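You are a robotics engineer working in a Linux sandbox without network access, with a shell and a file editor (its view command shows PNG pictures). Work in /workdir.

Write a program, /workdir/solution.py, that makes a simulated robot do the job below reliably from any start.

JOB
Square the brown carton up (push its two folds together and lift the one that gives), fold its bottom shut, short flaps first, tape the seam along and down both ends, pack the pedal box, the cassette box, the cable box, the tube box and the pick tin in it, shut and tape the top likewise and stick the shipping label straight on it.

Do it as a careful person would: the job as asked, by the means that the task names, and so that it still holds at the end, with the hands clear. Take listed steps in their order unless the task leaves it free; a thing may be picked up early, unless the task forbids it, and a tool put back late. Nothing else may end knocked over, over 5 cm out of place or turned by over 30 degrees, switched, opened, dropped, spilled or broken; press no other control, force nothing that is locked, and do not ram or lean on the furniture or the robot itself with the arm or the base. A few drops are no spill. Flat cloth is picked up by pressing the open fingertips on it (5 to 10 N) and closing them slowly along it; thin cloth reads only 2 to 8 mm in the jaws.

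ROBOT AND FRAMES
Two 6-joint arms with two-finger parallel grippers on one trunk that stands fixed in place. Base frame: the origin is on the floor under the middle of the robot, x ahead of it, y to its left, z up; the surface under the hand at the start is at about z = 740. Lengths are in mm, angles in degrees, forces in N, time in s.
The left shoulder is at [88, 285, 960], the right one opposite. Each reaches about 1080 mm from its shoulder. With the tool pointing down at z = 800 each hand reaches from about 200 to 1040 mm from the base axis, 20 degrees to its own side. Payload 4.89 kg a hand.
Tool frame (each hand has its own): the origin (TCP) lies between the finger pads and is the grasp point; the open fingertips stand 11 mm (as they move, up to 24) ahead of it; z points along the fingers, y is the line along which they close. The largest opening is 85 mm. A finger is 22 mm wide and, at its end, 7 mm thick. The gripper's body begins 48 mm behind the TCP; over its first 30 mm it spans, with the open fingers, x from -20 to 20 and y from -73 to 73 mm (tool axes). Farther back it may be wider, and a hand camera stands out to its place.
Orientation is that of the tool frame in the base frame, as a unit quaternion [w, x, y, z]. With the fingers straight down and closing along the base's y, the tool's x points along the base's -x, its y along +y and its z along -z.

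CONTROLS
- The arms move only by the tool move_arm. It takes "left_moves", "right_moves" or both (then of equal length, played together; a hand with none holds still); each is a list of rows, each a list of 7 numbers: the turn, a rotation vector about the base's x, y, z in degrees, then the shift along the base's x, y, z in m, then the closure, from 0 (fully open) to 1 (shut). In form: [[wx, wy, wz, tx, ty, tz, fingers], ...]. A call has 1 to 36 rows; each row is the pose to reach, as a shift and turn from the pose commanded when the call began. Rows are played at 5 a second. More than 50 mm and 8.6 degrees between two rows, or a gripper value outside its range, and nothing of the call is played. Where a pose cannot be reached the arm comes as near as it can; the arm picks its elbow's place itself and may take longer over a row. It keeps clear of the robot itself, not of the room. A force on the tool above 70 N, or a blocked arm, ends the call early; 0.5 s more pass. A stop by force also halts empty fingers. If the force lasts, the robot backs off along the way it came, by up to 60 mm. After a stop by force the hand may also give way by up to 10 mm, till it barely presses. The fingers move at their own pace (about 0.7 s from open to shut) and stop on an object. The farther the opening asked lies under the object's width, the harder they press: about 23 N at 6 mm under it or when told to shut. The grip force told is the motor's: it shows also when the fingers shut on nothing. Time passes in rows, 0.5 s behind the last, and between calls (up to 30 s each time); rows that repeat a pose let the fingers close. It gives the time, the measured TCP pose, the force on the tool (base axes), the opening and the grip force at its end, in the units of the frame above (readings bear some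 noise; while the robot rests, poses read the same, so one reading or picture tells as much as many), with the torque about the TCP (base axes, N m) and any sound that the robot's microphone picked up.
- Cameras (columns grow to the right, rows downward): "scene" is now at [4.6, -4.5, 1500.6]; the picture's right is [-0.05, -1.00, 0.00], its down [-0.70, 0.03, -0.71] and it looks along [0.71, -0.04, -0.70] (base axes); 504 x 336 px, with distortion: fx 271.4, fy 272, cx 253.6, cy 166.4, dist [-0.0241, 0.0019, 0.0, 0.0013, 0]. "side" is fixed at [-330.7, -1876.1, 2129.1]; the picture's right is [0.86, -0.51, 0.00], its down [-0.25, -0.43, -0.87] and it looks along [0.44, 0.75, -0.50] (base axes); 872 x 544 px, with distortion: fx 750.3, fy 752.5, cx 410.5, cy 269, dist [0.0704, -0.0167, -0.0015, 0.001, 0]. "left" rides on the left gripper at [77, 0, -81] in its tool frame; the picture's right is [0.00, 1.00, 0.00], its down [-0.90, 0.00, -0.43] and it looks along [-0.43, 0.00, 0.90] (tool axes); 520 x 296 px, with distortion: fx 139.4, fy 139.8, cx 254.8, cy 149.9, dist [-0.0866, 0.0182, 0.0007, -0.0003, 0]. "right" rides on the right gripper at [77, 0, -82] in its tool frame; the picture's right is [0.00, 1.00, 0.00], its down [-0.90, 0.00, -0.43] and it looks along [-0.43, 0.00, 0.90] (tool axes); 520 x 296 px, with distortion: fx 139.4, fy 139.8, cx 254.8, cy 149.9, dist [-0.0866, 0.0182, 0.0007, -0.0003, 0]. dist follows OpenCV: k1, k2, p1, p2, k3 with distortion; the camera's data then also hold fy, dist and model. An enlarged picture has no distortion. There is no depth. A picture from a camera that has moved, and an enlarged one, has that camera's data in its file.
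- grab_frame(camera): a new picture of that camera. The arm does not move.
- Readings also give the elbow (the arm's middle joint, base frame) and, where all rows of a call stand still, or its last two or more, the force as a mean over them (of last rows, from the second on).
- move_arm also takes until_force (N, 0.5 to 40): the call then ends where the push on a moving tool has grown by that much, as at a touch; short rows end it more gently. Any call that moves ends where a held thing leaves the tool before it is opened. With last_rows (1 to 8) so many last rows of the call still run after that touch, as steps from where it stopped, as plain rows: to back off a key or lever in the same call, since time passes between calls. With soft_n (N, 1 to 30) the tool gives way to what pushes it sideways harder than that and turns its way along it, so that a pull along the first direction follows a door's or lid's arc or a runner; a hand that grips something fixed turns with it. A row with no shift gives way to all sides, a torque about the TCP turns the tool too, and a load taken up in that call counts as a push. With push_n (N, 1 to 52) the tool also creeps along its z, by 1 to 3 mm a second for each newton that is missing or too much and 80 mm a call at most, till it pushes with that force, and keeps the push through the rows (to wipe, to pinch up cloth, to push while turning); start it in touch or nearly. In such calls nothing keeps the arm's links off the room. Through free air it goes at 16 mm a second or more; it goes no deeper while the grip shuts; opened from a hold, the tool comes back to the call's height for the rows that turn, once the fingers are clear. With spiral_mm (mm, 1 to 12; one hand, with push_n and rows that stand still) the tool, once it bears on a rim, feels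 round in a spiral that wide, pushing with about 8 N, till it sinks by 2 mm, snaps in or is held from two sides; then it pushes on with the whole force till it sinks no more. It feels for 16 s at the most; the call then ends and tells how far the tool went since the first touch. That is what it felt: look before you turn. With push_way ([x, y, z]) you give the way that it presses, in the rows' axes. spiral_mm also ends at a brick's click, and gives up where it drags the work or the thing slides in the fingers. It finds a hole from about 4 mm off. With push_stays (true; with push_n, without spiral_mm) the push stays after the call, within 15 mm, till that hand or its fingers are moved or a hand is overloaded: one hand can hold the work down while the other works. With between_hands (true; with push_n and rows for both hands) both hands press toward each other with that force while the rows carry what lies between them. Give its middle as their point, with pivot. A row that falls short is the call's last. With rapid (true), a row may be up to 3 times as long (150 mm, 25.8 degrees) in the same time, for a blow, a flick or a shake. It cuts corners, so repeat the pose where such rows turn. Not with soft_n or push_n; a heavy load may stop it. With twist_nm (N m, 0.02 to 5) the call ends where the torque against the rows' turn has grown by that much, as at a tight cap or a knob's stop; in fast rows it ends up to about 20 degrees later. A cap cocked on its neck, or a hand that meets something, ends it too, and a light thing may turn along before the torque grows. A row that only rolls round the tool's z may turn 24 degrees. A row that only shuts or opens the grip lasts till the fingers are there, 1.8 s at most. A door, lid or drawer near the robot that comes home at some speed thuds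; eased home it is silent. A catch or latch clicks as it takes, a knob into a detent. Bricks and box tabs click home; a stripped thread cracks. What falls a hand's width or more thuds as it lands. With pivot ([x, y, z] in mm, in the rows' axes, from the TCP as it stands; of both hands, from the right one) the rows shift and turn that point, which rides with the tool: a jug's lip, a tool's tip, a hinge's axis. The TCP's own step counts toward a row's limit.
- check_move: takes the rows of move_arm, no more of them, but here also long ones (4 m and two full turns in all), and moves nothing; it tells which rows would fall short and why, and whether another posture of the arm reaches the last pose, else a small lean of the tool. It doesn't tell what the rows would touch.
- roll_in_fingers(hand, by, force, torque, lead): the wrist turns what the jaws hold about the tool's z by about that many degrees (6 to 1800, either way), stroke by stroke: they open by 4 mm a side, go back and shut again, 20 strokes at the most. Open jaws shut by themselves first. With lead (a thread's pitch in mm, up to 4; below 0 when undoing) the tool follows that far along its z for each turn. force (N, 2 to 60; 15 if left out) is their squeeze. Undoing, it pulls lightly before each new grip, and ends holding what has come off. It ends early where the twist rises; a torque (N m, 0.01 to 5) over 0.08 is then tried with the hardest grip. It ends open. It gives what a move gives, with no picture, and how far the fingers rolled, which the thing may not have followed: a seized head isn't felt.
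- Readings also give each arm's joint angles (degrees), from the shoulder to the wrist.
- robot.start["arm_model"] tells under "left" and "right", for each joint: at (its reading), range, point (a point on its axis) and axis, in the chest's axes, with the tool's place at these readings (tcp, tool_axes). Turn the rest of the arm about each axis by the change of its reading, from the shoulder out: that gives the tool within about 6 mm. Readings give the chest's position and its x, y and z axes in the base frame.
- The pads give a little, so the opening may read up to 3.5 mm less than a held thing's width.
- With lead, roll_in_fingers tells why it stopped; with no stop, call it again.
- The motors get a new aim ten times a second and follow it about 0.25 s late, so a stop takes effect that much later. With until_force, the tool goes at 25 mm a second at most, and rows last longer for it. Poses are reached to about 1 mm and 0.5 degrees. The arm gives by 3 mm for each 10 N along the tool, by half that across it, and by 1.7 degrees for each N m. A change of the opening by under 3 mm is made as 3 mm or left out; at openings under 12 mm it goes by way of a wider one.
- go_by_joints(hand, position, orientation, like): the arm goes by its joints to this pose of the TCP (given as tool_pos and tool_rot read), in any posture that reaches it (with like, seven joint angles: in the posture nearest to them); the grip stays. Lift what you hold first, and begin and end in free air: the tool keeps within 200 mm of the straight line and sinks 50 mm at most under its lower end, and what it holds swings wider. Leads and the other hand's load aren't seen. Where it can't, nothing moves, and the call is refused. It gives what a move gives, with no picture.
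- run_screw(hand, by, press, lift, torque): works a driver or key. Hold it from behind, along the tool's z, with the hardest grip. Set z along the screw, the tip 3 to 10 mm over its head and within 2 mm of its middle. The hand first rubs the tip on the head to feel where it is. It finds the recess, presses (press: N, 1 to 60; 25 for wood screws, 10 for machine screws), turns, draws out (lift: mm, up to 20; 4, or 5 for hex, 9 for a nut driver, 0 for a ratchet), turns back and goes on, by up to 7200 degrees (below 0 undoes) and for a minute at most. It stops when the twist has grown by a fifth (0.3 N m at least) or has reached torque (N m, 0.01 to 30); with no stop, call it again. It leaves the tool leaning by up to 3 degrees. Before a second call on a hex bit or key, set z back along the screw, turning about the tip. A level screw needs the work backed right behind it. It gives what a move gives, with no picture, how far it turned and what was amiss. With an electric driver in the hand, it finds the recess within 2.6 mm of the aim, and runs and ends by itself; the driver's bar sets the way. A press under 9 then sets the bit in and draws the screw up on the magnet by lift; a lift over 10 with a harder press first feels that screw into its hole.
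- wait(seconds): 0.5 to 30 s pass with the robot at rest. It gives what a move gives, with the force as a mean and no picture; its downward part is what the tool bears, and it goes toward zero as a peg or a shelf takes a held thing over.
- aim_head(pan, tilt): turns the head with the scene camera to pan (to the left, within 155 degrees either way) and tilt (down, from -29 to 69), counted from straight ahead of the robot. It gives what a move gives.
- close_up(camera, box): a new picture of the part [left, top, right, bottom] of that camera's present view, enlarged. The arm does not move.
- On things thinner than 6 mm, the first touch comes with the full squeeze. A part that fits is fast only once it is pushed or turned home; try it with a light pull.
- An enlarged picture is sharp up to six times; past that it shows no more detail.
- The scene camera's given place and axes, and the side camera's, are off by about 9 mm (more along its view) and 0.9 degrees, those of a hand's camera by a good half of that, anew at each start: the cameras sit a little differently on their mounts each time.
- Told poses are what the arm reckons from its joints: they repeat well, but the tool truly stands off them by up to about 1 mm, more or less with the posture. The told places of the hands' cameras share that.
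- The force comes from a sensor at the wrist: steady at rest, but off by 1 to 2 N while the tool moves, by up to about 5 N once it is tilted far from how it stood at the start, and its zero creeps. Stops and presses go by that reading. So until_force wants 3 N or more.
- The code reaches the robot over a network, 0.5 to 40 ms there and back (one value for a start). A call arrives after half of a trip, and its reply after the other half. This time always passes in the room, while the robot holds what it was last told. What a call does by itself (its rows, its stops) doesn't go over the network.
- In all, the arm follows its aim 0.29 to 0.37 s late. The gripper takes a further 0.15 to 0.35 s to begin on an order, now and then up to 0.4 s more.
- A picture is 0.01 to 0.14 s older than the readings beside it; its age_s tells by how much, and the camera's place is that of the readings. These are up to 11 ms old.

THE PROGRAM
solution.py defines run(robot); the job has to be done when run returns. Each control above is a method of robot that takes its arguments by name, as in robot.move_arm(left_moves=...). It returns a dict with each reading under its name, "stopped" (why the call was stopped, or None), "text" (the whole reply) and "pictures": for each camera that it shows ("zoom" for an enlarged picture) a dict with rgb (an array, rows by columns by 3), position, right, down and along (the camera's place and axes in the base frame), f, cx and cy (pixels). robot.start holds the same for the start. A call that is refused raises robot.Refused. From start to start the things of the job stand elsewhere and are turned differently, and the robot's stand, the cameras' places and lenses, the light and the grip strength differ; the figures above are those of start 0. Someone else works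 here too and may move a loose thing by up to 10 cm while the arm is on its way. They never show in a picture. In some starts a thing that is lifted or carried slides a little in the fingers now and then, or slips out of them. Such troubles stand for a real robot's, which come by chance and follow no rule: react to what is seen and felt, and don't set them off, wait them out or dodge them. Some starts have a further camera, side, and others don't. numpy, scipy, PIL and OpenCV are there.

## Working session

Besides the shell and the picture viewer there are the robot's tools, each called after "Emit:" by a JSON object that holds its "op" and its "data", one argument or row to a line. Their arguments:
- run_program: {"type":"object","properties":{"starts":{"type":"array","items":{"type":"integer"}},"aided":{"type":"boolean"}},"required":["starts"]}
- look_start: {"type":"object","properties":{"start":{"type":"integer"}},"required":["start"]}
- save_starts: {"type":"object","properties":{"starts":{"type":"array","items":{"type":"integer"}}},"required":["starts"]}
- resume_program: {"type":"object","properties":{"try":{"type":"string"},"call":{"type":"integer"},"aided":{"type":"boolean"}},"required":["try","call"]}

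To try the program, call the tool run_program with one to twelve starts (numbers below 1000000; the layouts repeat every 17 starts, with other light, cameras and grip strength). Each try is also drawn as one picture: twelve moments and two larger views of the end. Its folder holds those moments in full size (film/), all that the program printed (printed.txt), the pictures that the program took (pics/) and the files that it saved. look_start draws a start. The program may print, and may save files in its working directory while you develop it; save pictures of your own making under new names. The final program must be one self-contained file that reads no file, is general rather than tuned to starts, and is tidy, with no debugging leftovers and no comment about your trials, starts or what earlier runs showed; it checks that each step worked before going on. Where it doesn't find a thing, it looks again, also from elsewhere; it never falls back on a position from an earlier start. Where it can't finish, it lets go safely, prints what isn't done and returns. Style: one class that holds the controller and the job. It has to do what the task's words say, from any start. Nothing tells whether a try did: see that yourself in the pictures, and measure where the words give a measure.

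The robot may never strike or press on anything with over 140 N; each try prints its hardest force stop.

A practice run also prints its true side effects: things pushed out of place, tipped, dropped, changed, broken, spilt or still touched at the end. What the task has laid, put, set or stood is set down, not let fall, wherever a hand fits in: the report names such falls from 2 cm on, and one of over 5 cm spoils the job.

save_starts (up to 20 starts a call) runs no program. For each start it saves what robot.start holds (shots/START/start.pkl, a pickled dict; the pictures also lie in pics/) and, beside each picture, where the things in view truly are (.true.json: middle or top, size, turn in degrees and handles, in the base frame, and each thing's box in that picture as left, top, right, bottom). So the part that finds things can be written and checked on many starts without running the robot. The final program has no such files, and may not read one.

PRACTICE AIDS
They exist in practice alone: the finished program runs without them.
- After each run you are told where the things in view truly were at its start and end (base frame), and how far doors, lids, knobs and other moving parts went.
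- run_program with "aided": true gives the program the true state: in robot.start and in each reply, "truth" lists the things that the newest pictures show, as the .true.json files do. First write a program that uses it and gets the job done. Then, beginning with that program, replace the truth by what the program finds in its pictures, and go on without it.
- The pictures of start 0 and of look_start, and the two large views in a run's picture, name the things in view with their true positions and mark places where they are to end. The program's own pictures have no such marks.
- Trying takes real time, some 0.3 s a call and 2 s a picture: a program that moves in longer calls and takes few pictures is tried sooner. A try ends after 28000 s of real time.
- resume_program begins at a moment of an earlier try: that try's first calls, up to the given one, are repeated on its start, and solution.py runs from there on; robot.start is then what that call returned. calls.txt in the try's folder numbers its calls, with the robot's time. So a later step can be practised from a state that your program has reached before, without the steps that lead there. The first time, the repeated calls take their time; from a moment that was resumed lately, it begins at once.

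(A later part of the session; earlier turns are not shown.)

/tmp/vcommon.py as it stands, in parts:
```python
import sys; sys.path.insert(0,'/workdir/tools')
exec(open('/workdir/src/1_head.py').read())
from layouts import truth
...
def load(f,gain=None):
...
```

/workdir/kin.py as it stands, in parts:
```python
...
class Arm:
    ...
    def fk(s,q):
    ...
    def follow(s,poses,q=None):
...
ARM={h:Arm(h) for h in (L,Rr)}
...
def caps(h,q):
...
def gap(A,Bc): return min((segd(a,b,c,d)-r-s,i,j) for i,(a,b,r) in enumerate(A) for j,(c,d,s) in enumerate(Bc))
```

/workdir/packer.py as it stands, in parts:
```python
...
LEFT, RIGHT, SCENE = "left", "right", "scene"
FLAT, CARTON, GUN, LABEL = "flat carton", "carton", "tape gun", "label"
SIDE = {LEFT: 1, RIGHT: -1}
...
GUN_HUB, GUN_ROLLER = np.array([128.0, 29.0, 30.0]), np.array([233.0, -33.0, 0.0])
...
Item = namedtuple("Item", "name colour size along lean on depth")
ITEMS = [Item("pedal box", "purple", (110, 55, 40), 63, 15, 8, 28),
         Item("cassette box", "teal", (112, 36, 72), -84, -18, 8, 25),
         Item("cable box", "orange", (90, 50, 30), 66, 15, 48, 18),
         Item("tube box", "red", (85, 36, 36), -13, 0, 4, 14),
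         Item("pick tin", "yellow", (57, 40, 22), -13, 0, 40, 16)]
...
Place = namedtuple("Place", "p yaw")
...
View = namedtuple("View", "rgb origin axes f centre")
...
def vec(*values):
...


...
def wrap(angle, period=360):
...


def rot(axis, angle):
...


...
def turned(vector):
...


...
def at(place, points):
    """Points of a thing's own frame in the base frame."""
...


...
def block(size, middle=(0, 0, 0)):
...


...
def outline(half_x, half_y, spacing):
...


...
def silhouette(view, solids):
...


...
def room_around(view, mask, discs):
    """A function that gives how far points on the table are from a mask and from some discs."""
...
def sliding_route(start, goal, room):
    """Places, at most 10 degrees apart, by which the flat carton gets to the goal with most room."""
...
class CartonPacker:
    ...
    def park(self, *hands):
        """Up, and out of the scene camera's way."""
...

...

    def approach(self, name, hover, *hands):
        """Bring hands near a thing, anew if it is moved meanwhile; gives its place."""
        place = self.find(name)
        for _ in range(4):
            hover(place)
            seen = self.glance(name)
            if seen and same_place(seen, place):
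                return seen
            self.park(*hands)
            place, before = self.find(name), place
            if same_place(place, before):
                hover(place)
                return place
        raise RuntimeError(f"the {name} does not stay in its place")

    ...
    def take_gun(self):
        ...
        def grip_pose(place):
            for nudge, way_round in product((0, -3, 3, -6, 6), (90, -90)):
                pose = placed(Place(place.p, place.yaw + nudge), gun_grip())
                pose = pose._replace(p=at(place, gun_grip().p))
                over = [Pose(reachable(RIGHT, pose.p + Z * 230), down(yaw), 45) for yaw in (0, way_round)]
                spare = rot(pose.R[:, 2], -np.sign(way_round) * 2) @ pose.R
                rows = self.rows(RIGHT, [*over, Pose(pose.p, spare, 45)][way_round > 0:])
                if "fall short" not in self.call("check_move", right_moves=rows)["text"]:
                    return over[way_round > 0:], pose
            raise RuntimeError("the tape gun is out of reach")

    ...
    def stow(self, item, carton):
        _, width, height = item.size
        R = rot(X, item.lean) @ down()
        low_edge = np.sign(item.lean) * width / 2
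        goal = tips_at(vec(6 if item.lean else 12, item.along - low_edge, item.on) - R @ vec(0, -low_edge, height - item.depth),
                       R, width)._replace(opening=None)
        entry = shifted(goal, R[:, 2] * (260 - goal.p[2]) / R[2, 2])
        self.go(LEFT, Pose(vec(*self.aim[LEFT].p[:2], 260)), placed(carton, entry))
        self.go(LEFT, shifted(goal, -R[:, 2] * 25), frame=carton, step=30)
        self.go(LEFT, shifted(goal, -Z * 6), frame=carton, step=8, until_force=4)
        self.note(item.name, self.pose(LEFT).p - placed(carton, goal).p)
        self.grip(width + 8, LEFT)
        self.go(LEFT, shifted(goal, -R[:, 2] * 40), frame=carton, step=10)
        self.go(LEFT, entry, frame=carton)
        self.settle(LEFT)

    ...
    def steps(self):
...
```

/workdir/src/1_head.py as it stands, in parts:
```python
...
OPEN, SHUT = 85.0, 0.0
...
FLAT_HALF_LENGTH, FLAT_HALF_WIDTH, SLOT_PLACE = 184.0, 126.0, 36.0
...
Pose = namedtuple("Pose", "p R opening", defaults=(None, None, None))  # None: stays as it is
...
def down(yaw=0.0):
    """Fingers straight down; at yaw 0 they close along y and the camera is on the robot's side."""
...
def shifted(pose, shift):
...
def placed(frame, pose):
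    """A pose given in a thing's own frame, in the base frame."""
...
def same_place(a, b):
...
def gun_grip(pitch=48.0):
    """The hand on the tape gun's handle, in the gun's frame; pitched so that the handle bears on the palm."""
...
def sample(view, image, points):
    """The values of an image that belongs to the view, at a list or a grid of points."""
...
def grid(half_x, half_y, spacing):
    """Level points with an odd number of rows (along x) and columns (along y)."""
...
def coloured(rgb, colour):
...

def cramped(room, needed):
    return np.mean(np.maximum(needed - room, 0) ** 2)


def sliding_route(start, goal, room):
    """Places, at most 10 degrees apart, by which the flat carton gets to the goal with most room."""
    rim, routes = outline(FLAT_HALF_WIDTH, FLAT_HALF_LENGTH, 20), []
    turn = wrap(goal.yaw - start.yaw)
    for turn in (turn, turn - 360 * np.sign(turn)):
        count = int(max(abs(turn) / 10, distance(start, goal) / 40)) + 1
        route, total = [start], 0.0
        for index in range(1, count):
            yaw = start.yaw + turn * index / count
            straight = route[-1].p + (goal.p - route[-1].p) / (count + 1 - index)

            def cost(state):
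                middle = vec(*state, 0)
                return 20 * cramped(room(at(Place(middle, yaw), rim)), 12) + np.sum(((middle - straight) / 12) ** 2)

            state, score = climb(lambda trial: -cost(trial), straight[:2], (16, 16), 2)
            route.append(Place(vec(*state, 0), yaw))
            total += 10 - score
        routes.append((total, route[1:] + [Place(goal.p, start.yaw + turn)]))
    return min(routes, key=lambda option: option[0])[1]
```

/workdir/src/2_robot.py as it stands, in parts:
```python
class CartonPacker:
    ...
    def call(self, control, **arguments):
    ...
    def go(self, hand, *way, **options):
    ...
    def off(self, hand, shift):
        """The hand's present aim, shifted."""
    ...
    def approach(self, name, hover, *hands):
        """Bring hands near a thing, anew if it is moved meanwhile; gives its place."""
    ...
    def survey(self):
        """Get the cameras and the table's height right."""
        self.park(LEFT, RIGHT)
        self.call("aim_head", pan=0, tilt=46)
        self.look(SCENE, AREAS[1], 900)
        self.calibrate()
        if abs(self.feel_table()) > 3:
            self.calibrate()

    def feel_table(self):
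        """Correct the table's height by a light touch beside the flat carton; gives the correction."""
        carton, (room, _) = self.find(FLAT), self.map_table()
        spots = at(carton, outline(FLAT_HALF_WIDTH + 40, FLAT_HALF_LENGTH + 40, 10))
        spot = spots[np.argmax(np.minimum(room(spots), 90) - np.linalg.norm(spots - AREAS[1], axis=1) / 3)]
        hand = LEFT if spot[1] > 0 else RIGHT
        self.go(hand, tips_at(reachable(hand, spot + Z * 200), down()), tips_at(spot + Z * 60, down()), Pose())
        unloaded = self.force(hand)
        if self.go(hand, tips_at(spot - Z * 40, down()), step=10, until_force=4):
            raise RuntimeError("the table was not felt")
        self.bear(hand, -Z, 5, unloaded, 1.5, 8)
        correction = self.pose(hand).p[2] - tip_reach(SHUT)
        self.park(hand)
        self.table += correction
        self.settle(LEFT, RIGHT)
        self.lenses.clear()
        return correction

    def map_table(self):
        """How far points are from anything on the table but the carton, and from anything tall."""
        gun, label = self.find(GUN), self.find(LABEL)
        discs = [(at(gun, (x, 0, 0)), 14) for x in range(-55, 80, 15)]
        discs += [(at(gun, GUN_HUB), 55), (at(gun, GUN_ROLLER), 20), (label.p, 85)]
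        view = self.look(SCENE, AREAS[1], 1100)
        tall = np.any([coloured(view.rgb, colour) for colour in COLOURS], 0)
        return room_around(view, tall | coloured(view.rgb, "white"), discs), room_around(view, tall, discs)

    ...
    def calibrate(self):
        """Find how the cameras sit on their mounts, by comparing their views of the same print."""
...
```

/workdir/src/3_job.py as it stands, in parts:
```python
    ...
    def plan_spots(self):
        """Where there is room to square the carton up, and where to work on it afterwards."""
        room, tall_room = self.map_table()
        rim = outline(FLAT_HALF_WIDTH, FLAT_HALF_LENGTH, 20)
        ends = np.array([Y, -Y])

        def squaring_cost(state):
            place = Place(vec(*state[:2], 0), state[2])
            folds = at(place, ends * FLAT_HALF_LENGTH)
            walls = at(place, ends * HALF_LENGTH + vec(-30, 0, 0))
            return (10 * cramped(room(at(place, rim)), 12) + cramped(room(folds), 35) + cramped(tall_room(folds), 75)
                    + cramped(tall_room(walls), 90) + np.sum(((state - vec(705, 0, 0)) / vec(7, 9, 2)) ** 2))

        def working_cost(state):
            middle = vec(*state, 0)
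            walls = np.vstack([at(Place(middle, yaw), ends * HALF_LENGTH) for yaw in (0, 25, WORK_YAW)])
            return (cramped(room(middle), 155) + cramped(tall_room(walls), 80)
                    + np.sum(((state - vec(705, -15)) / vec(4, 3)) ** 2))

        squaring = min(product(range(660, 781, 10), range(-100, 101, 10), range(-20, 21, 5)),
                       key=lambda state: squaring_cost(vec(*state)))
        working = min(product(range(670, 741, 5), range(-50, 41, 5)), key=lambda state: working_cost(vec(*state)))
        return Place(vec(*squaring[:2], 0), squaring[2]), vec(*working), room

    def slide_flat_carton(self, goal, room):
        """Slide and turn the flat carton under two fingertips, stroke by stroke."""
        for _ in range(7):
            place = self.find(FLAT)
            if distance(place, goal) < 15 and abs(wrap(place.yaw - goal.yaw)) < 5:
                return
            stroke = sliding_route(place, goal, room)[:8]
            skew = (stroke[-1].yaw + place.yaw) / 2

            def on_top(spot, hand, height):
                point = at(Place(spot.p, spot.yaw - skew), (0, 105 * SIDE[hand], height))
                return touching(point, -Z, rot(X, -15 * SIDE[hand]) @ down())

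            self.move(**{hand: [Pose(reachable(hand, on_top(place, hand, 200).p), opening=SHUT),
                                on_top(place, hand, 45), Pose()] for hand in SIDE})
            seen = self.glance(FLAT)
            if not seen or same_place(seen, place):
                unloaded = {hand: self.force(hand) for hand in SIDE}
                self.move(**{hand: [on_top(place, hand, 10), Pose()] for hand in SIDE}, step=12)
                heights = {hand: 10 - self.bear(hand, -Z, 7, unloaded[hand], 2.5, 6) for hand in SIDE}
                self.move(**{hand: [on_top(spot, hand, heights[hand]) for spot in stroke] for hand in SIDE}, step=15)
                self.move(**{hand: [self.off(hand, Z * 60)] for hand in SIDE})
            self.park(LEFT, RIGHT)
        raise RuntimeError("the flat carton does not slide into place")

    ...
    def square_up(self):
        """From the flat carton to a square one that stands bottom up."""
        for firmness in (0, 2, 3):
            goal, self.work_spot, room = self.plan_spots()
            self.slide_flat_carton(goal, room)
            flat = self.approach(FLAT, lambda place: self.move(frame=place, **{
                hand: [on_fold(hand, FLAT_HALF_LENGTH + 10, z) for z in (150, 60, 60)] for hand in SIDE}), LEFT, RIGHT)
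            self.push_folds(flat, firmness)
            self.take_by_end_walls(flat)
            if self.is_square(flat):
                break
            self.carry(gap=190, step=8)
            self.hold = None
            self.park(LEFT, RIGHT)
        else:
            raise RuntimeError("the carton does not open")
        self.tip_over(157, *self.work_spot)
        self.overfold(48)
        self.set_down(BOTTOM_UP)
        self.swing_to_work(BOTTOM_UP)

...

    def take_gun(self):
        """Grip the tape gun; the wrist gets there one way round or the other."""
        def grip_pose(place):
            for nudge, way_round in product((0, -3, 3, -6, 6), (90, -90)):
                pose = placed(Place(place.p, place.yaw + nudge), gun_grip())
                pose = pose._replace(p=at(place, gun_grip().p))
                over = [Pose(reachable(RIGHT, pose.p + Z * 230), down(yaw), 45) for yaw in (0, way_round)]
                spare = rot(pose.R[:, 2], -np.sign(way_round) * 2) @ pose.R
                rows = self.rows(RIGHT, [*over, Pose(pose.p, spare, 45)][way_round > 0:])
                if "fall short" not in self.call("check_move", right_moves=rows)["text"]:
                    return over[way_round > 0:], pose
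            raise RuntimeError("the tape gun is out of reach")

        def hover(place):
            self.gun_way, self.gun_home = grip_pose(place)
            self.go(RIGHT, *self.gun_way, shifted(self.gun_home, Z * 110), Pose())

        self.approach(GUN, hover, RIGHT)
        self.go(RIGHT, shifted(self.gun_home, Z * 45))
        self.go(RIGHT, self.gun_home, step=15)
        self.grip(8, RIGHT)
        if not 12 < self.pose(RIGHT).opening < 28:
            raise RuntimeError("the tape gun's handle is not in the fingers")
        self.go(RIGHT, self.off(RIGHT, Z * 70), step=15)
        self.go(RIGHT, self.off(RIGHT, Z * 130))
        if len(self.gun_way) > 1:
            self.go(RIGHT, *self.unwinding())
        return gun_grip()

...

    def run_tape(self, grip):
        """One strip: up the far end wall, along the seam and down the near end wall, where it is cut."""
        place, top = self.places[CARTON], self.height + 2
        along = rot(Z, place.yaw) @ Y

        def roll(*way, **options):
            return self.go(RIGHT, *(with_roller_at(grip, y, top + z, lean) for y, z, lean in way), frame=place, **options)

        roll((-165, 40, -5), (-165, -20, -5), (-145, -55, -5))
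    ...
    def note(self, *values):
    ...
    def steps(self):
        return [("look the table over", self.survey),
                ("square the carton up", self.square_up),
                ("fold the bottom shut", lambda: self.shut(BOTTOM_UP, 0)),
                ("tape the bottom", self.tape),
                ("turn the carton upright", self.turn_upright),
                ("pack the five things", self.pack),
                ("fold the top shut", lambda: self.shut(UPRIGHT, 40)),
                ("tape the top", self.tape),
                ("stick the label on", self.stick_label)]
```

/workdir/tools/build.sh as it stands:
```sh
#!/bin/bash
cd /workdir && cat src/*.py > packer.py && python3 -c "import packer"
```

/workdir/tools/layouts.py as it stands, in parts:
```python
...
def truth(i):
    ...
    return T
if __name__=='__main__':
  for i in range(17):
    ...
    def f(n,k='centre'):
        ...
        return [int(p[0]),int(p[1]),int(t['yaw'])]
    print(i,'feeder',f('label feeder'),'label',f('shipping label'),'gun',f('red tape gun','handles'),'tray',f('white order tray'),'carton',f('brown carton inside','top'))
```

```bash
cd /workdir && sed -i 's/(260 - goal.p\[2\])/(275 - goal.p[2])/; s/Pose(vec(\*self.aim\[LEFT\].p\[:2\], 260)), placed(carton, entry)/Pose(vec(*self.aim[LEFT].p[:2], 275)), placed(carton, entry)/' src/3_job.py && tools/build.sh && cat > tools/dry.py <<'E'
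import sys,io,contextlib,traceback; sys.path[:0]=['/workdir','/workdir/tools']
import kin, packer
from packer import *
from layouts import truth
np.set_printoptions(precision=0,suppress=True,linewidth=200)
class Fk(kin.Fake):
    stage=''
    def __init__(s): s.bad={}; super().__init__()
    def reply(s):
        r=super().reply(); r['text']='heard: snap'; return r
    def flag(s,k,v):
        k=(s.stage,k); s.bad[k]=min(s.bad.get(k,999),round(v))
    def trace(s,h,rows):
        p0,R0=s.pose[h]; q=s.q[h].copy(); out=[]; last=(p0,R0); A=kin.ARM[h]
        for r in rows:
            p=p0+vec(*r[3:6])*1000; R=turned(r[:3])@R0; q,e,m=A.follow([(p,R)],q)[0]; q[2]=max(q[2],3); out.append((q.copy(),e,m))
        return out,(p,R)
    def check_move(s,right_moves):
        o,_=s.trace(RIGHT,right_moves); return dict(text='fall short' if any(e>1 or m.min()<0 for q,e,m in o) else 'ok')
    def move_arm(s,**a):
        tr={}; fn=[f.name for f in traceback.extract_stack() if f.filename.endswith('packer.py') and f.name not in('move','go','call','<lambda>','grip','approach')]; s.stage='/'.join(fn[-2:])
        for h in SIDE:
            rows=a.get(h+'_moves')
            if not rows: continue
            tr[h],s.pose[h]=s.trace(h,rows); n=len(rows); s.q[h]=tr[h][-1][0]; s.g[h]=max(rows[-1][6],0)
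            for q,e,m in tr[h]:
                if e>1: s.flag(h[0]+' reach',-e)
                if m.min()<6: s.flag(f'{h[0]} j{m.argmin()+1}',m.min())
                if abs(q[4])<12 or abs(q[4])>168: s.flag(h[0]+' sing',min(abs(q[4]),180-abs(q[4])))
                low=kin.ARM[h].fk(q)[2][3:,2].min()
                if low<840: s.flag(h[0]+' low',low)
        for i in range(0,n,2):
            C=[kin.caps(h,tr[h][i][0] if h in tr else s.q[h]) for h in SIDE]
            big=min(kin.gap(C[0][:3],C[1])[0],kin.gap(C[0],C[1][:3])[0])
            if big<50: s.flag('armgap',big)
            g=kin.gap(*C)[0]
            if g<5: s.flag('gap',g)
        s.t+=n/5+.5; return s.reply()
    def aim_head(s,**a): return s.reply()
class Dry(CartonPacker):
    def __init__(s,i,work=None):
        super().__init__(Fk()); T=s.T=truth(i); s.work=work; s.i=i
        for it in ITEMS: t=T.get(it.name) or T['pedal box']; s.places[it.name]=Place(vec(*t['centre'])-Z*740,t['yaw'])
        t=T['brown carton inside']; s.places[FLAT]=Place(vec(*t['top'][:2],0)+rot(Z,t['yaw']+90)@vec(45,-75,0),wrap(t['yaw']+90))
        t=T.get('red tape gun',dict(handles=[[640,-300,769]],yaw=0)); s.places[GUN]=Place(vec(*t['handles'][0])-Z*740,t['yaw'])
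        t=T.get('shipping label',dict(centre=[800,-500,815],yaw=-90)); s.places[LABEL]=Place(vec(*t['centre'])-Z*740,wrap(t['yaw']+90,180))
    def find(s,n): return s.places[n]
    def glance(s,n,*a): return s.places[n]
    def bear(s,*a): return 0
    def survey(s): s.park(LEFT,RIGHT)
    def is_square(s,f): return True
    def squeeze(s): return 9 if s.hold.gap<114 else 0
    def look(s,*a): return View(np.zeros((30,30,3),np.float32),vec(0,0,700),np.eye(3),100,vec(0,0))
    def pose(s,h):
        p=super().pose(h); return p._replace(opening=p.opening+8 if h==LEFT else 20)
    def map_table(s):
        gun,label=s.places[GUN],s.places[LABEL]; discs=[(at(gun,(x,0,0)),14) for x in range(-55,80,15)]+[(at(gun,GUN_HUB),55),(at(gun,GUN_ROLLER),20),(label.p,85)]
        v=View(np.zeros((1000,1000,3)),vec(730,0,10000),np.diag([1.,-1,-1]),10000,vec(500,500)); t=s.T['white order tray']
        tall=silhouette(v,[at(s.places[it.name],block(it.size)) for it in ITEMS]); tray=silhouette(v,[at(Place(vec(*t['centre'][:2],0),t['yaw']),block(t['size']))])
        return room_around(v,tall|tray,discs),room_around(v,tall,discs)
    def plan_spots(s):
        g,w,room=super().plan_spots(); tall=s.map_table()[1]; rim=outline(126,184,10); f=s.places[FLAT]; route=sliding_route(f,g,room); ends=np.array([Y,-Y])
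        walls=np.vstack([at(Place(vec(*w,0),y),ends*114) for y in (0,25,50)])
        print(s.i,'flat',f.p[:2],round(f.yaw),'->',g.p[:2],g.yaw,'route',len(route),round(min(room(at(p,rim)).min() for p in route)),'folds',room(at(g,ends*184)),tall(at(g,ends*184)),'work',w,room(vec(*w,0)),round(tall(walls).min()),end=' ')
        return g,(w if s.work is None else s.work),room
    def slide_flat_carton(s,goal,room):
        orig=s.move
        def mv(*a,**k):
            r=orig(*a,**k)
            if k.get('step')==15: s.places[FLAT]=sliding_route(s.places[FLAT],goal,room)[:8][-1]
            return r
        s.move=mv; super().slide_flat_carton(goal,room); del s.move
    def take_gun(s):
        g=super().take_gun(); s.branch=len(s.gun_way); return g
def dry(i,work=None):
    o=io.StringIO()
    with contextlib.redirect_stdout(o):
        d=Dry(i,work)
        try:
            for name,step in d.steps(): step()
        except Exception: print(traceback.format_exc()[-400:])
        print('br',getattr(d,'branch',0),'t',round(d.robot.t),'\n    ','; '.join(f'{k[0]} {k[1]} {v}' for k,v in d.robot.bad.items()))
    return o.getvalue()
if __name__=='__main__':
    from multiprocessing import Pool
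    for o in Pool(4).starmap(dry,eval(sys.argv[1])): print(o,end='')
E
nproc; time python3 tools/dry.py "[(0,)]"
```

```text
2
0 flat [759. -18.] -3 -> [700.   0.] -5 route 2 12 folds [42. 77.] [78. 77.] work [705. -15.] [204.] 91 br 1 t 462 
     square_up/take_by_end_walls l low 839; square_up/take_by_end_walls r low 839; take_by_end_walls/carry l low 839; take_by_end_walls/carry r low 836; take_gun/hover r j6 3; tape/take_gun r j6 3; tape/put_gun_back r j6 3; seize/carry l low 837; seize/carry r low 838; pack/splay_near_flap r low 832
real	0m4.665s
user	0m4.764s
sys	0m0.107s
```

```bash
cd /workdir && sed -i 's/if low<840/if low<822/; s/Pool(4)/Pool(2)/' tools/dry.py && python3 tools/dry.py "[(i,) for i in range(1,17)]" | cut -c1-520
```

```text
1 flat [842.   4.] 42 -> [700.   0.] 0 route 5 16 folds [91. 82.] [126.  82.] work [705. -15.] [229.] 118 br 2 t 506 
     take_gun/hover r j6 3; tape/take_gun r j6 3; tape/put_gun_back r j6 3

    room, tall_room = self.map_table()
                      ~~~~~~~~~~~~~~^^
  File "/workdir/tools/dry.py", line 58, in map_table
    v=View(np.zeros((1000,1000,3)),vec(730,0,10000),np.diag([1.,-1,-1]),10000,vec(500,500)); t=s.T['white order tray']
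                                                                                               ~~~^^^^^^^^^^^^^^^^^^^^
KeyError: 'white order tray'

br 0 t 3 
     
3 flat [774. -31.] -2 -> [690. -40.] -5 route 3 18 folds [32. 73.] [73. 73.] work [705. -15.] [190.] 116 br 2 t 500 
     
4 flat [ 692. -101.] 71 -> [700. -40.] 5 route 7 24 folds [ 47. 108.] [ 75. 108.] work [705. -15.] [201.] 116 br 2 t 500 
     
5 flat [639. -66.] 10 -> [700.   0.] 0 route 3 32 folds [51. 96.] [82. 96.] work [705. -15.] [249.] 151 br 1 t 463 
     take_gun/hover r j6 3; tape/take_gun r j6 3; tape/put_gun_back r j6 3
6 flat [669.  -1.] 19 -> [700.  20.] 0 route 2 65 folds [71. 76.] [107.  76.] work [705. -15.] [225.] 111 br 2 t 505 
     

    room, tall_room = self.map_table()
                      ~~~~~~~~~~~~~~^^
  File "/workdir/tools/dry.py", line 58, in map_table
    v=View(np.zeros((1000,1000,3)),vec(730,0,10000),np.diag([1.,-1,-1]),10000,vec(500,500)); t=s.T['white order tray']
                                                                                               ~~~^^^^^^^^^^^^^^^^^^^^
KeyError: 'white order tray'

br 0 t 3 
     

    room, tall_room = self.map_table()
                      ~~~~~~~~~~~~~~^^
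  File "/workdir/tools/dry.py", line 58, in map_table
    v=View(np.zeros((1000,1000,3)),vec(730,0,10000),np.diag([1.,-1,-1]),10000,vec(500,500)); t=s.T['white order tray']
                                                                                               ~~~^^^^^^^^^^^^^^^^^^^^
KeyError: 'white order tray'

br 0 t 3 
     
9 flat [773.  99.] -7 -> [700.  80.] 0 route 2 21 folds [101.  76.] [126.  76.] work [680.  10.] [181.] 72 br 1 t 466 
     run_tape/roll armgap 37
10 flat [744.  42.] 20 -> [700.  30.] -5 route 3 12 folds [47. 74.] [89. 74.] work [700.  -5.] [187.] 74 ^^^^^^^^^^^^
  File "/workdir/packer.py", line 688, in approach
    hover(place)
    ~~~~~^^^^^^^
  File "/workdir/packer.py", line 1067, in hover
    self.gun_way, self.gun_home = grip_pose(place)
                                  ~~~~~~~~~^^^^^^^
  File "/workdir/packer.py", line 1064, in grip_pose
    raise RuntimeError("the tape gun is out of reach")
RuntimeError: the tape gun is out of reach

br 0 t 88 
     

    room, tall_room = self.map_table()
                      ~~~~~~~~~~~~~~^^
  File "/workdir/tools/dry.py", line 58, in map_table
    v=View(np.zeros((1000,1000,3)),vec(730,0,10000),np.diag([1.,-1,-1]),10000,vec(500,500)); t=s.T['white order tray']
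                                                                                               ~~~^^^^^^^^^^^^^^^^^^^^
KeyError: 'white order tray'

br 0 t 3 
     
12 flat [790. -13.] 22 -> [690. -10.] 0 route 3 15 folds [41. 76.] [71. 76.] work [705. -15.] [211.] 97 br 2 t 506 
     take_gun/hover r j6 4; tape/take_gun r j6 4; tape/put_gun_back r j6 4
13 flat [ 790. -115.] 0 -> [660. -40.] -20 route 4 -29 folds [27. 77.] [58. 77.] work [705. -15.] [170.] 91 ^^^^^^^^^^^^
  File "/workdir/packer.py", line 688, in approach
    hover(place)
    ~~~~~^^^^^^^
  File "/workdir/packer.py", line 1067, in hover
    self.gun_way, self.gun_home = grip_pose(place)
                                  ~~~~~~~~~^^^^^^^
  File "/workdir/packer.py", line 1064, in grip_pose
    raise RuntimeError("the tape gun is out of reach")
RuntimeError: the tape gun is out of reach

br 0 t 92 
     
14 flat [785. 178.] 171 -> [680.  40.] -5 route 18 20 folds [181.  73.] [214.  73.] work [695.   0.] [182.] 72 ^^^^^^^^^^^^
  File "/workdir/packer.py", line 688, in approach
    hover(place)
    ~~~~~^^^^^^^
  File "/workdir/packer.py", line 1067, in hover
    self.gun_way, self.gun_home = grip_pose(place)
                                  ~~~~~~~~~^^^^^^^
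  File "/workdir/packer.py", line 1064, in grip_pose
    raise RuntimeError("the tape gun is out of reach")
RuntimeError: the tape gun is out of reach

br 0 t 116 
     
15 flat [792. -10.] 12 -> [700.   0.] 0 route 3 21 folds [41. 81.] [80. 81.] work [705. -15.] [217.] 103 br 1 t 464 
     take_gun/hover r j6 4; tape/take_gun r j6 4; tape/put_gun_back r j6 4
16 flat [803. -16.] 36 -> [700.   0.] 0 route 4 31 folds [ 88. 117.] [126. 117.] work [705. -15.] [268.] 154 br 1 t 460 
     take_gun/hover r j6 3; tape/take_gun r j6 3; tape/put_gun_back r j6 3
```

```bash
cd /workdir && wc -l src/* && python3 - <<'E'
s=open('src/1_head.py').read()
s=s.replace('''def cramped(''','''def front_edge(view):
    """Where the bright table top ends toward the robot."""
    points = vec(560, 0, 0) + grid(190, 250, 2.0)
    profile = np.median(sample(view, view.rgb.mean(2), points), 1)
    steps = np.correlate(profile, np.repeat((-1, 1), 10), "valid")
    return points[np.argmax(steps) + 10, 0, 0]


def cramped(''')
open('src/1_head.py','w').write(s)
E
tools/build.sh; cat > /tmp/g.py <<'E'
exec(open('/tmp/vcommon.py').read())
sys.path.insert(0,'/workdir'); import kin
A=kin.ARM['right']
for i in range(17):
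    v=load(f'shots/{i}/pics/000_scene.png'); v=v._replace(origin=v.origin-Z*740); T=truth(i); o=f'{i} edge {front_edge(v):.0f} '
    t=T.get('red tape gun'); tr=T.get('white order tray'); fe=T.get('label feeder')
    if t:
        g=Place(vec(*t['handles'][0]),t['yaw']); nose=at(g,GUN_ROLLER)
        for turn in range(0,-60,-1):
            p=Place(nose-rot(Z,g.yaw+turn)@GUN_ROLLER,g.yaw+turn); po=placed(p,gun_grip())
            q,e,m=A.follow([(po.p+Z*200,down(90)),(po.p,po.R)])[-1]
            if m.min()>4: break
        o+=f'gun {g.p[:2]} {g.yaw} turn {turn} -> {p.p[:2]}'
    print(o,'tray',tr and (tr['centre'][:2],tr['yaw']),'feeder',fe and fe['centre'][:2])
E
python3 /tmp/g.py
```

```text
  530 src/1_head.py
  242 src/2_robot.py
  481 src/3_job.py
 1253 total
0 edge 548 gun [ 661. -276.] -5.0 turn -4 -> [ 665.3 -260.1] tray ([738.0, 343.0], -87.0) feeder [738.0, -451.0]
1 edge 536 gun [ 660. -315.] 0.0 turn -10 -> [ 669.3 -275. ] tray ([778.0, 394.0], -91.0) feeder None
2 edge 602 gun [ 691. -228.] -11.0 turn 0 -> [ 691. -228.] tray None feeder None
3 edge 550 gun [ 652. -363.] 14.0 turn -23 -> [ 661.1 -269.6] tray ([744.0, 295.0], -91.0) feeder None
4 edge 430 gun [ 558. -410.] -1.0 turn -16 -> [ 577.2 -347.4] tray ([607.0, 325.0], 81.0) feeder None
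5 edge 428 gun [ 554. -329.] -14.0 turn -1 -> [ 555.6 -325.2] tray ([632.0, 347.0], -81.0) feeder [688.0, -530.0]
6 edge 492 gun [ 591. -336.] 7.0 turn -16 -> [ 601.3 -271.3] tray ([730.0, 395.0], -87.0) feeder None
7 edge 476 gun [ 574. -330.] -2.0 turn -9 -> [ 583.3 -294.3] tray None feeder None
8 edge 592 gun [ 689. -370.] -8.0 turn -8 -> [ 700.3 -339.2] tray None feeder None
9 edge 592 gun [ 691. -192.] -6.0 turn 0 -> [ 691. -192.] tray ([777.0, 481.0], 88.0) feeder None
10 edge 546 gun [ 660. -260.] 1.0 turn -7 -> [ 665.3 -231.8] tray ([744.0, 378.0], -92.0) feeder None
11 edge 578 gun [ 699. -393.] 3.0 turn -18 -> [ 716.9 -321.6] tray None feeder None
12 edge 586 gun [ 676. -304.] 6.0 turn -14 -> [ 685.  -247.4] tray ([776.0, 331.0], -90.0) feeder None
13 edge 606  tray ([785.0, 314.0], 5.0) feeder None
14 edge 546 gun [ 628. -262.] 2.0 turn -8 -> [ 633.7 -229.7] tray ([700.0, 523.0], -87.0) feeder None
15 edge 602 gun [ 693. -275.] -6.0 turn -3 -> [ 696.3 -263.1] tray ([819.0, 351.0], -87.0) feeder None
16 edge 586 gun [ 707. -317.] -9.0 turn -4 -> [ 712.4 -301.5] tray ([809.0, 367.0], -109.0) feeder None
```

```bash
cd /workdir && python3 - <<'E'
s=open('src/3_job.py').read()
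a=s.index('    def take_gun(self):'); b=s.index('    def run_tape(')
s=s[:a]+'''    def turn_gun(self, goal_of):
        """Slide the tape gun round on the table, from where it is found to the place that follows from that."""
        def upright(place, up=0.0):
            return placed(place, Pose(vec(25, 0, 2 + up), down()))

        place = self.approach(GUN, lambda seen: self.go(
            RIGHT, upright(seen, 230)._replace(opening=45), upright(seen, 90), Pose()), RIGHT)
        self.go(RIGHT, upright(place), step=20)
        self.grip(8, RIGHT)
        self.places[GUN] = goal_of(place)
        self.go(RIGHT, upright(self.places[GUN]), step=12, turn=4)
        self.grip(45, RIGHT)
        self.go(RIGHT, self.off(RIGHT, Z * 230))

    def within_wrist_range(self, gun):
        """The gun's place, turned as far as the wrist needs it for the taping grip."""
        for turn in range(0, -91, -3):
            place = Place(at(gun, X * 180) - rot(Z, gun.yaw + turn) @ X * 180, gun.yaw + turn)
            grip = placed(place, gun_grip()._replace(opening=OPEN))
            way = [Pose(grip.p + Z * 200, down(90), OPEN), grip._replace(R=grip.R @ rot(Z, -2.5))]
            if "fall short" not in self.call("check_move", right_moves=self.rows(RIGHT, way))["text"]:
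                return Place(place.p, gun.yaw + turn - 3) if turn else gun
        raise RuntimeError("the tape gun is out of reach")

    def take_gun(self):
        """Grip the tape gun and lift it."""
        def hover(place):
            while self.within_wrist_range(place) is not place:
                self.turn_gun(self.within_wrist_range)
                place = self.find(GUN)
            grip = placed(place, gun_grip())
            self.go(RIGHT, Pose(grip.p + Z * 220, down(90), 45), shifted(grip, Z * 110), Pose())

        grip = placed(self.approach(GUN, hover, RIGHT), gun_grip())
        self.go(RIGHT, shifted(grip, Z * 45))
        self.go(RIGHT, grip, step=15)
        self.grip(8, RIGHT)
        if not 12 < self.pose(RIGHT).opening < 28:
            raise RuntimeError("the tape gun's handle is not in the fingers")
        self.note("gun gripped")
        self.go(RIGHT, self.off(RIGHT, Z * 70), step=15)
        self.go(RIGHT, self.off(RIGHT, Z * 110))
        self.note("gun lifted")
        return gun_grip()

    def put_gun_back(self):
        grip = placed(self.places[GUN], gun_grip())
        self.go(RIGHT, self.off(RIGHT, Z * 130), Pose(grip.p + Z * 300), shifted(grip, Z * 200), shifted(grip, Z * 25))
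        self.go(RIGHT, shifted(grip, -Z * 10), step=5, until_force=4)
        self.grip(50, RIGHT)
        self.go(RIGHT, shifted(grip, Z * 110), Pose(grip.p + Z * 220, down(90)))
        self.park(RIGHT)

    def tidy_gun(self):
        if not same_place(self.find(GUN), self.gun_home):
            self.turn_gun(lambda _: self.gun_home)
            self.park(RIGHT)

'''+s[b:]
s=s.replace('''                ("stick the label on", self.stick_label)]''','''                ("put the tape gun back", self.tidy_gun),
                ("stick the label on", self.stick_label)]''')
s=s.replace('''        room, tall_room = self.map_table()
        rim =''','''        room, tall_room, edge = self.map_table()
        rim =''')
s=s.replace('''                    + cramped(tall_room(walls), 90) + np.sum(''','''                    + cramped(tall_room(walls), 90) + 5 * cramped(folds[:, 0], edge + 70)
                    + 5 * cramped(state[0], edge + 95) + np.sum(''')
s=s.replace('''            return (cramped(room(middle), 155) + cramped(tall_room(walls), 80)
''','''            return (cramped(room(middle), 155) + cramped(tall_room(walls), 80) + cramped(state[0], edge + 100)
''')
s=s.replace('''        return Place(vec(*squaring[:2], 0), squaring[2]), vec(*working), room
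''','''        return Place(vec(*squaring[:2], 0), squaring[2]), vec(*working), lambda place: (
            20 * cramped(room(at(place, rim)), 12) + cramped(place.p[0], edge + 100))
''')
s=s.replace("slide_flat_carton(self, goal, room)","slide_flat_carton(self, goal, crowding)").replace("sliding_route(place, goal, room)","sliding_route(place, goal, crowding)").replace("goal, self.work_spot, room = ","goal, self.work_spot, crowding = ").replace("self.slide_flat_carton(goal, room)","self.slide_flat_carton(goal, crowding)")
open('src/3_job.py','w').write(s)
s=open('src/1_head.py').read()
s=s.replace("def sliding_route(start, goal, room):","def sliding_route(start, goal, crowding):").replace('''    rim, routes = outline(FLAT_HALF_WIDTH, FLAT_HALF_LENGTH, 20), []
    turn = wrap(goal.yaw - start.yaw)
    for turn in (turn, turn - 360 * np.sign(turn)):''','''    routes, shortest = [], wrap(goal.yaw - start.yaw)
    for turn in (shortest, shortest - 360 * np.sign(shortest)):''').replace("return 20 * cramped(room(at(Place(middle, yaw), rim)), 12) + np.sum","return crowding(Place(middle, yaw)) + np.sum")
open('src/1_head.py','w').write(s)
s=open('src/2_robot.py').read()
s=s.replace("carton, (room, _) = self.find(FLAT), self.map_table()","carton, (room, _, edge) = self.find(FLAT), self.map_table()")
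s=s.replace("        spot = spots[np.argmax(np.minimum(room(spots), 90) -","        spots = spots[spots[:, 0] > edge + 30]\n        spot = spots[np.argmax(np.minimum(room(spots), 90) -")
s=s.replace('''"""How far points are from anything on the table but the carton, and from anything tall."""''','''"""How far points are from all things but the carton, and from the tall ones; the table's front edge."""''')
s=s.replace('''        return room_around(view, tall | coloured(view.rgb, "white"), discs), room_around(view, tall, discs)''','''        return (room_around(view, tall | coloured(view.rgb, "white"), discs), room_around(view, tall, discs),
                front_edge(view))''')
s=s.replace('''            self.calibrate()

    def feel_table''','''            self.calibrate()
        self.gun_home = self.find(GUN)

    def feel_table''')
open('src/2_robot.py','w').write(s)
s=open('tools/dry.py').read()
s=s.replace("t=s.T['white order tray']","t=s.T.get('white order tray') or dict(centre=np.mean([s.places[i.name].p for i in ITEMS],0),yaw=s.places['pedal box'].yaw,size=[240,300,12])")
s=s.replace("room_around(v,tall,discs)\n","room_around(v,tall,discs),[548,536,602,550,430,428,492,476,592,592,546,578,586,606,546,602,586][s.i]\n")
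s=s.replace("g,w,room=super().plan_spots(); tall=s.map_table()[1];","g,w,cr=super().plan_spots(); room,tall,_=s.map_table();").replace("sliding_route(f,g,room)","sliding_route(f,g,cr)").replace("else s.work),room","else s.work),cr")
s=s.replace("def survey(s): s.park(LEFT,RIGHT)","def survey(s): s.park(LEFT,RIGHT); s.gun_home=s.places[GUN]").replace("s.branch=len(s.gun_way)","s.branch=round(s.places[GUN].yaw-s.gun_home.yaw)").replace("handles=[[640,-300,769]]","handles=[[705,-400,769]]").replace("if m.min()<6","if m.min()<2.5")
open('tools/dry.py','w').write(s)
E
tools/build.sh; python3 tools/dry.py "[(i,) for i in (2,3,4,7,8,9,11,13,14)]" | cut -c1-420
```

```text
2 flat [782.  20.] 18 -> [710.  40.] 0 route 2 24 folds [51. 73.] [92. 73.] work [705. -10.] [190.] 76 br 0 t 458 
     
3 flat [774. -31.] -2 -> [690. -40.] -5 route 3 18 folds [32. 73.] [73. 73.] work [705. -15.] [190.] 116 br -27 t 496 
     
4 flat [ 692. -101.] 71 -> [700. -40.] 5 route 7 24 folds [ 47. 108.] [ 75. 108.] work [705. -15.] [201.] 116 br -21 t 490 
     
7 flat [690. -62.] 1 -> [770. -60.] 10 route 2 -10 folds [29. 65.] [59. 65.] work [705. -15.] [165.] 82 br -12 t 494 
     
8 flat [828.   9.] 99 -> [700.   0.] 0 route 10 10 folds [ 41. 159.] [ 82. 159.] work [705. -15.] [232.] 162 br -12 t 506 
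     pick/hover l reach -13; pick/hover l j3 -8; pack/stow l reach -7
9 flat [773.  99.] -7 -> [700.  80.] 0 route 2 21 folds [101.  76.] [126.  76.] work [690.  15.] [179.] 70 br 0 t 465 
     run_tape/roll armgap 34
11 flat [795. -70.] 28 -> [700. -50.] 0 route 3 30 folds [ 41. 121.] [ 71. 121.] work [705. -15.] [188.] 106 br -21 t 497 
     
13 flat [ 790. -115.] 0 -> [710. -70.] 0 route 3 36 folds [ 44. 117.] [ 76. 117.] work [705. -15.] [170.] 91 br -18 t 497 
     
14 flat [785. 178.] 171 -> [680.  40.] -5 route 18 20 folds [181.  73.] [214.  73.] work [695.   0.] [182.] 72 br -12 t 529 
     run_tape/roll armgap 45
```

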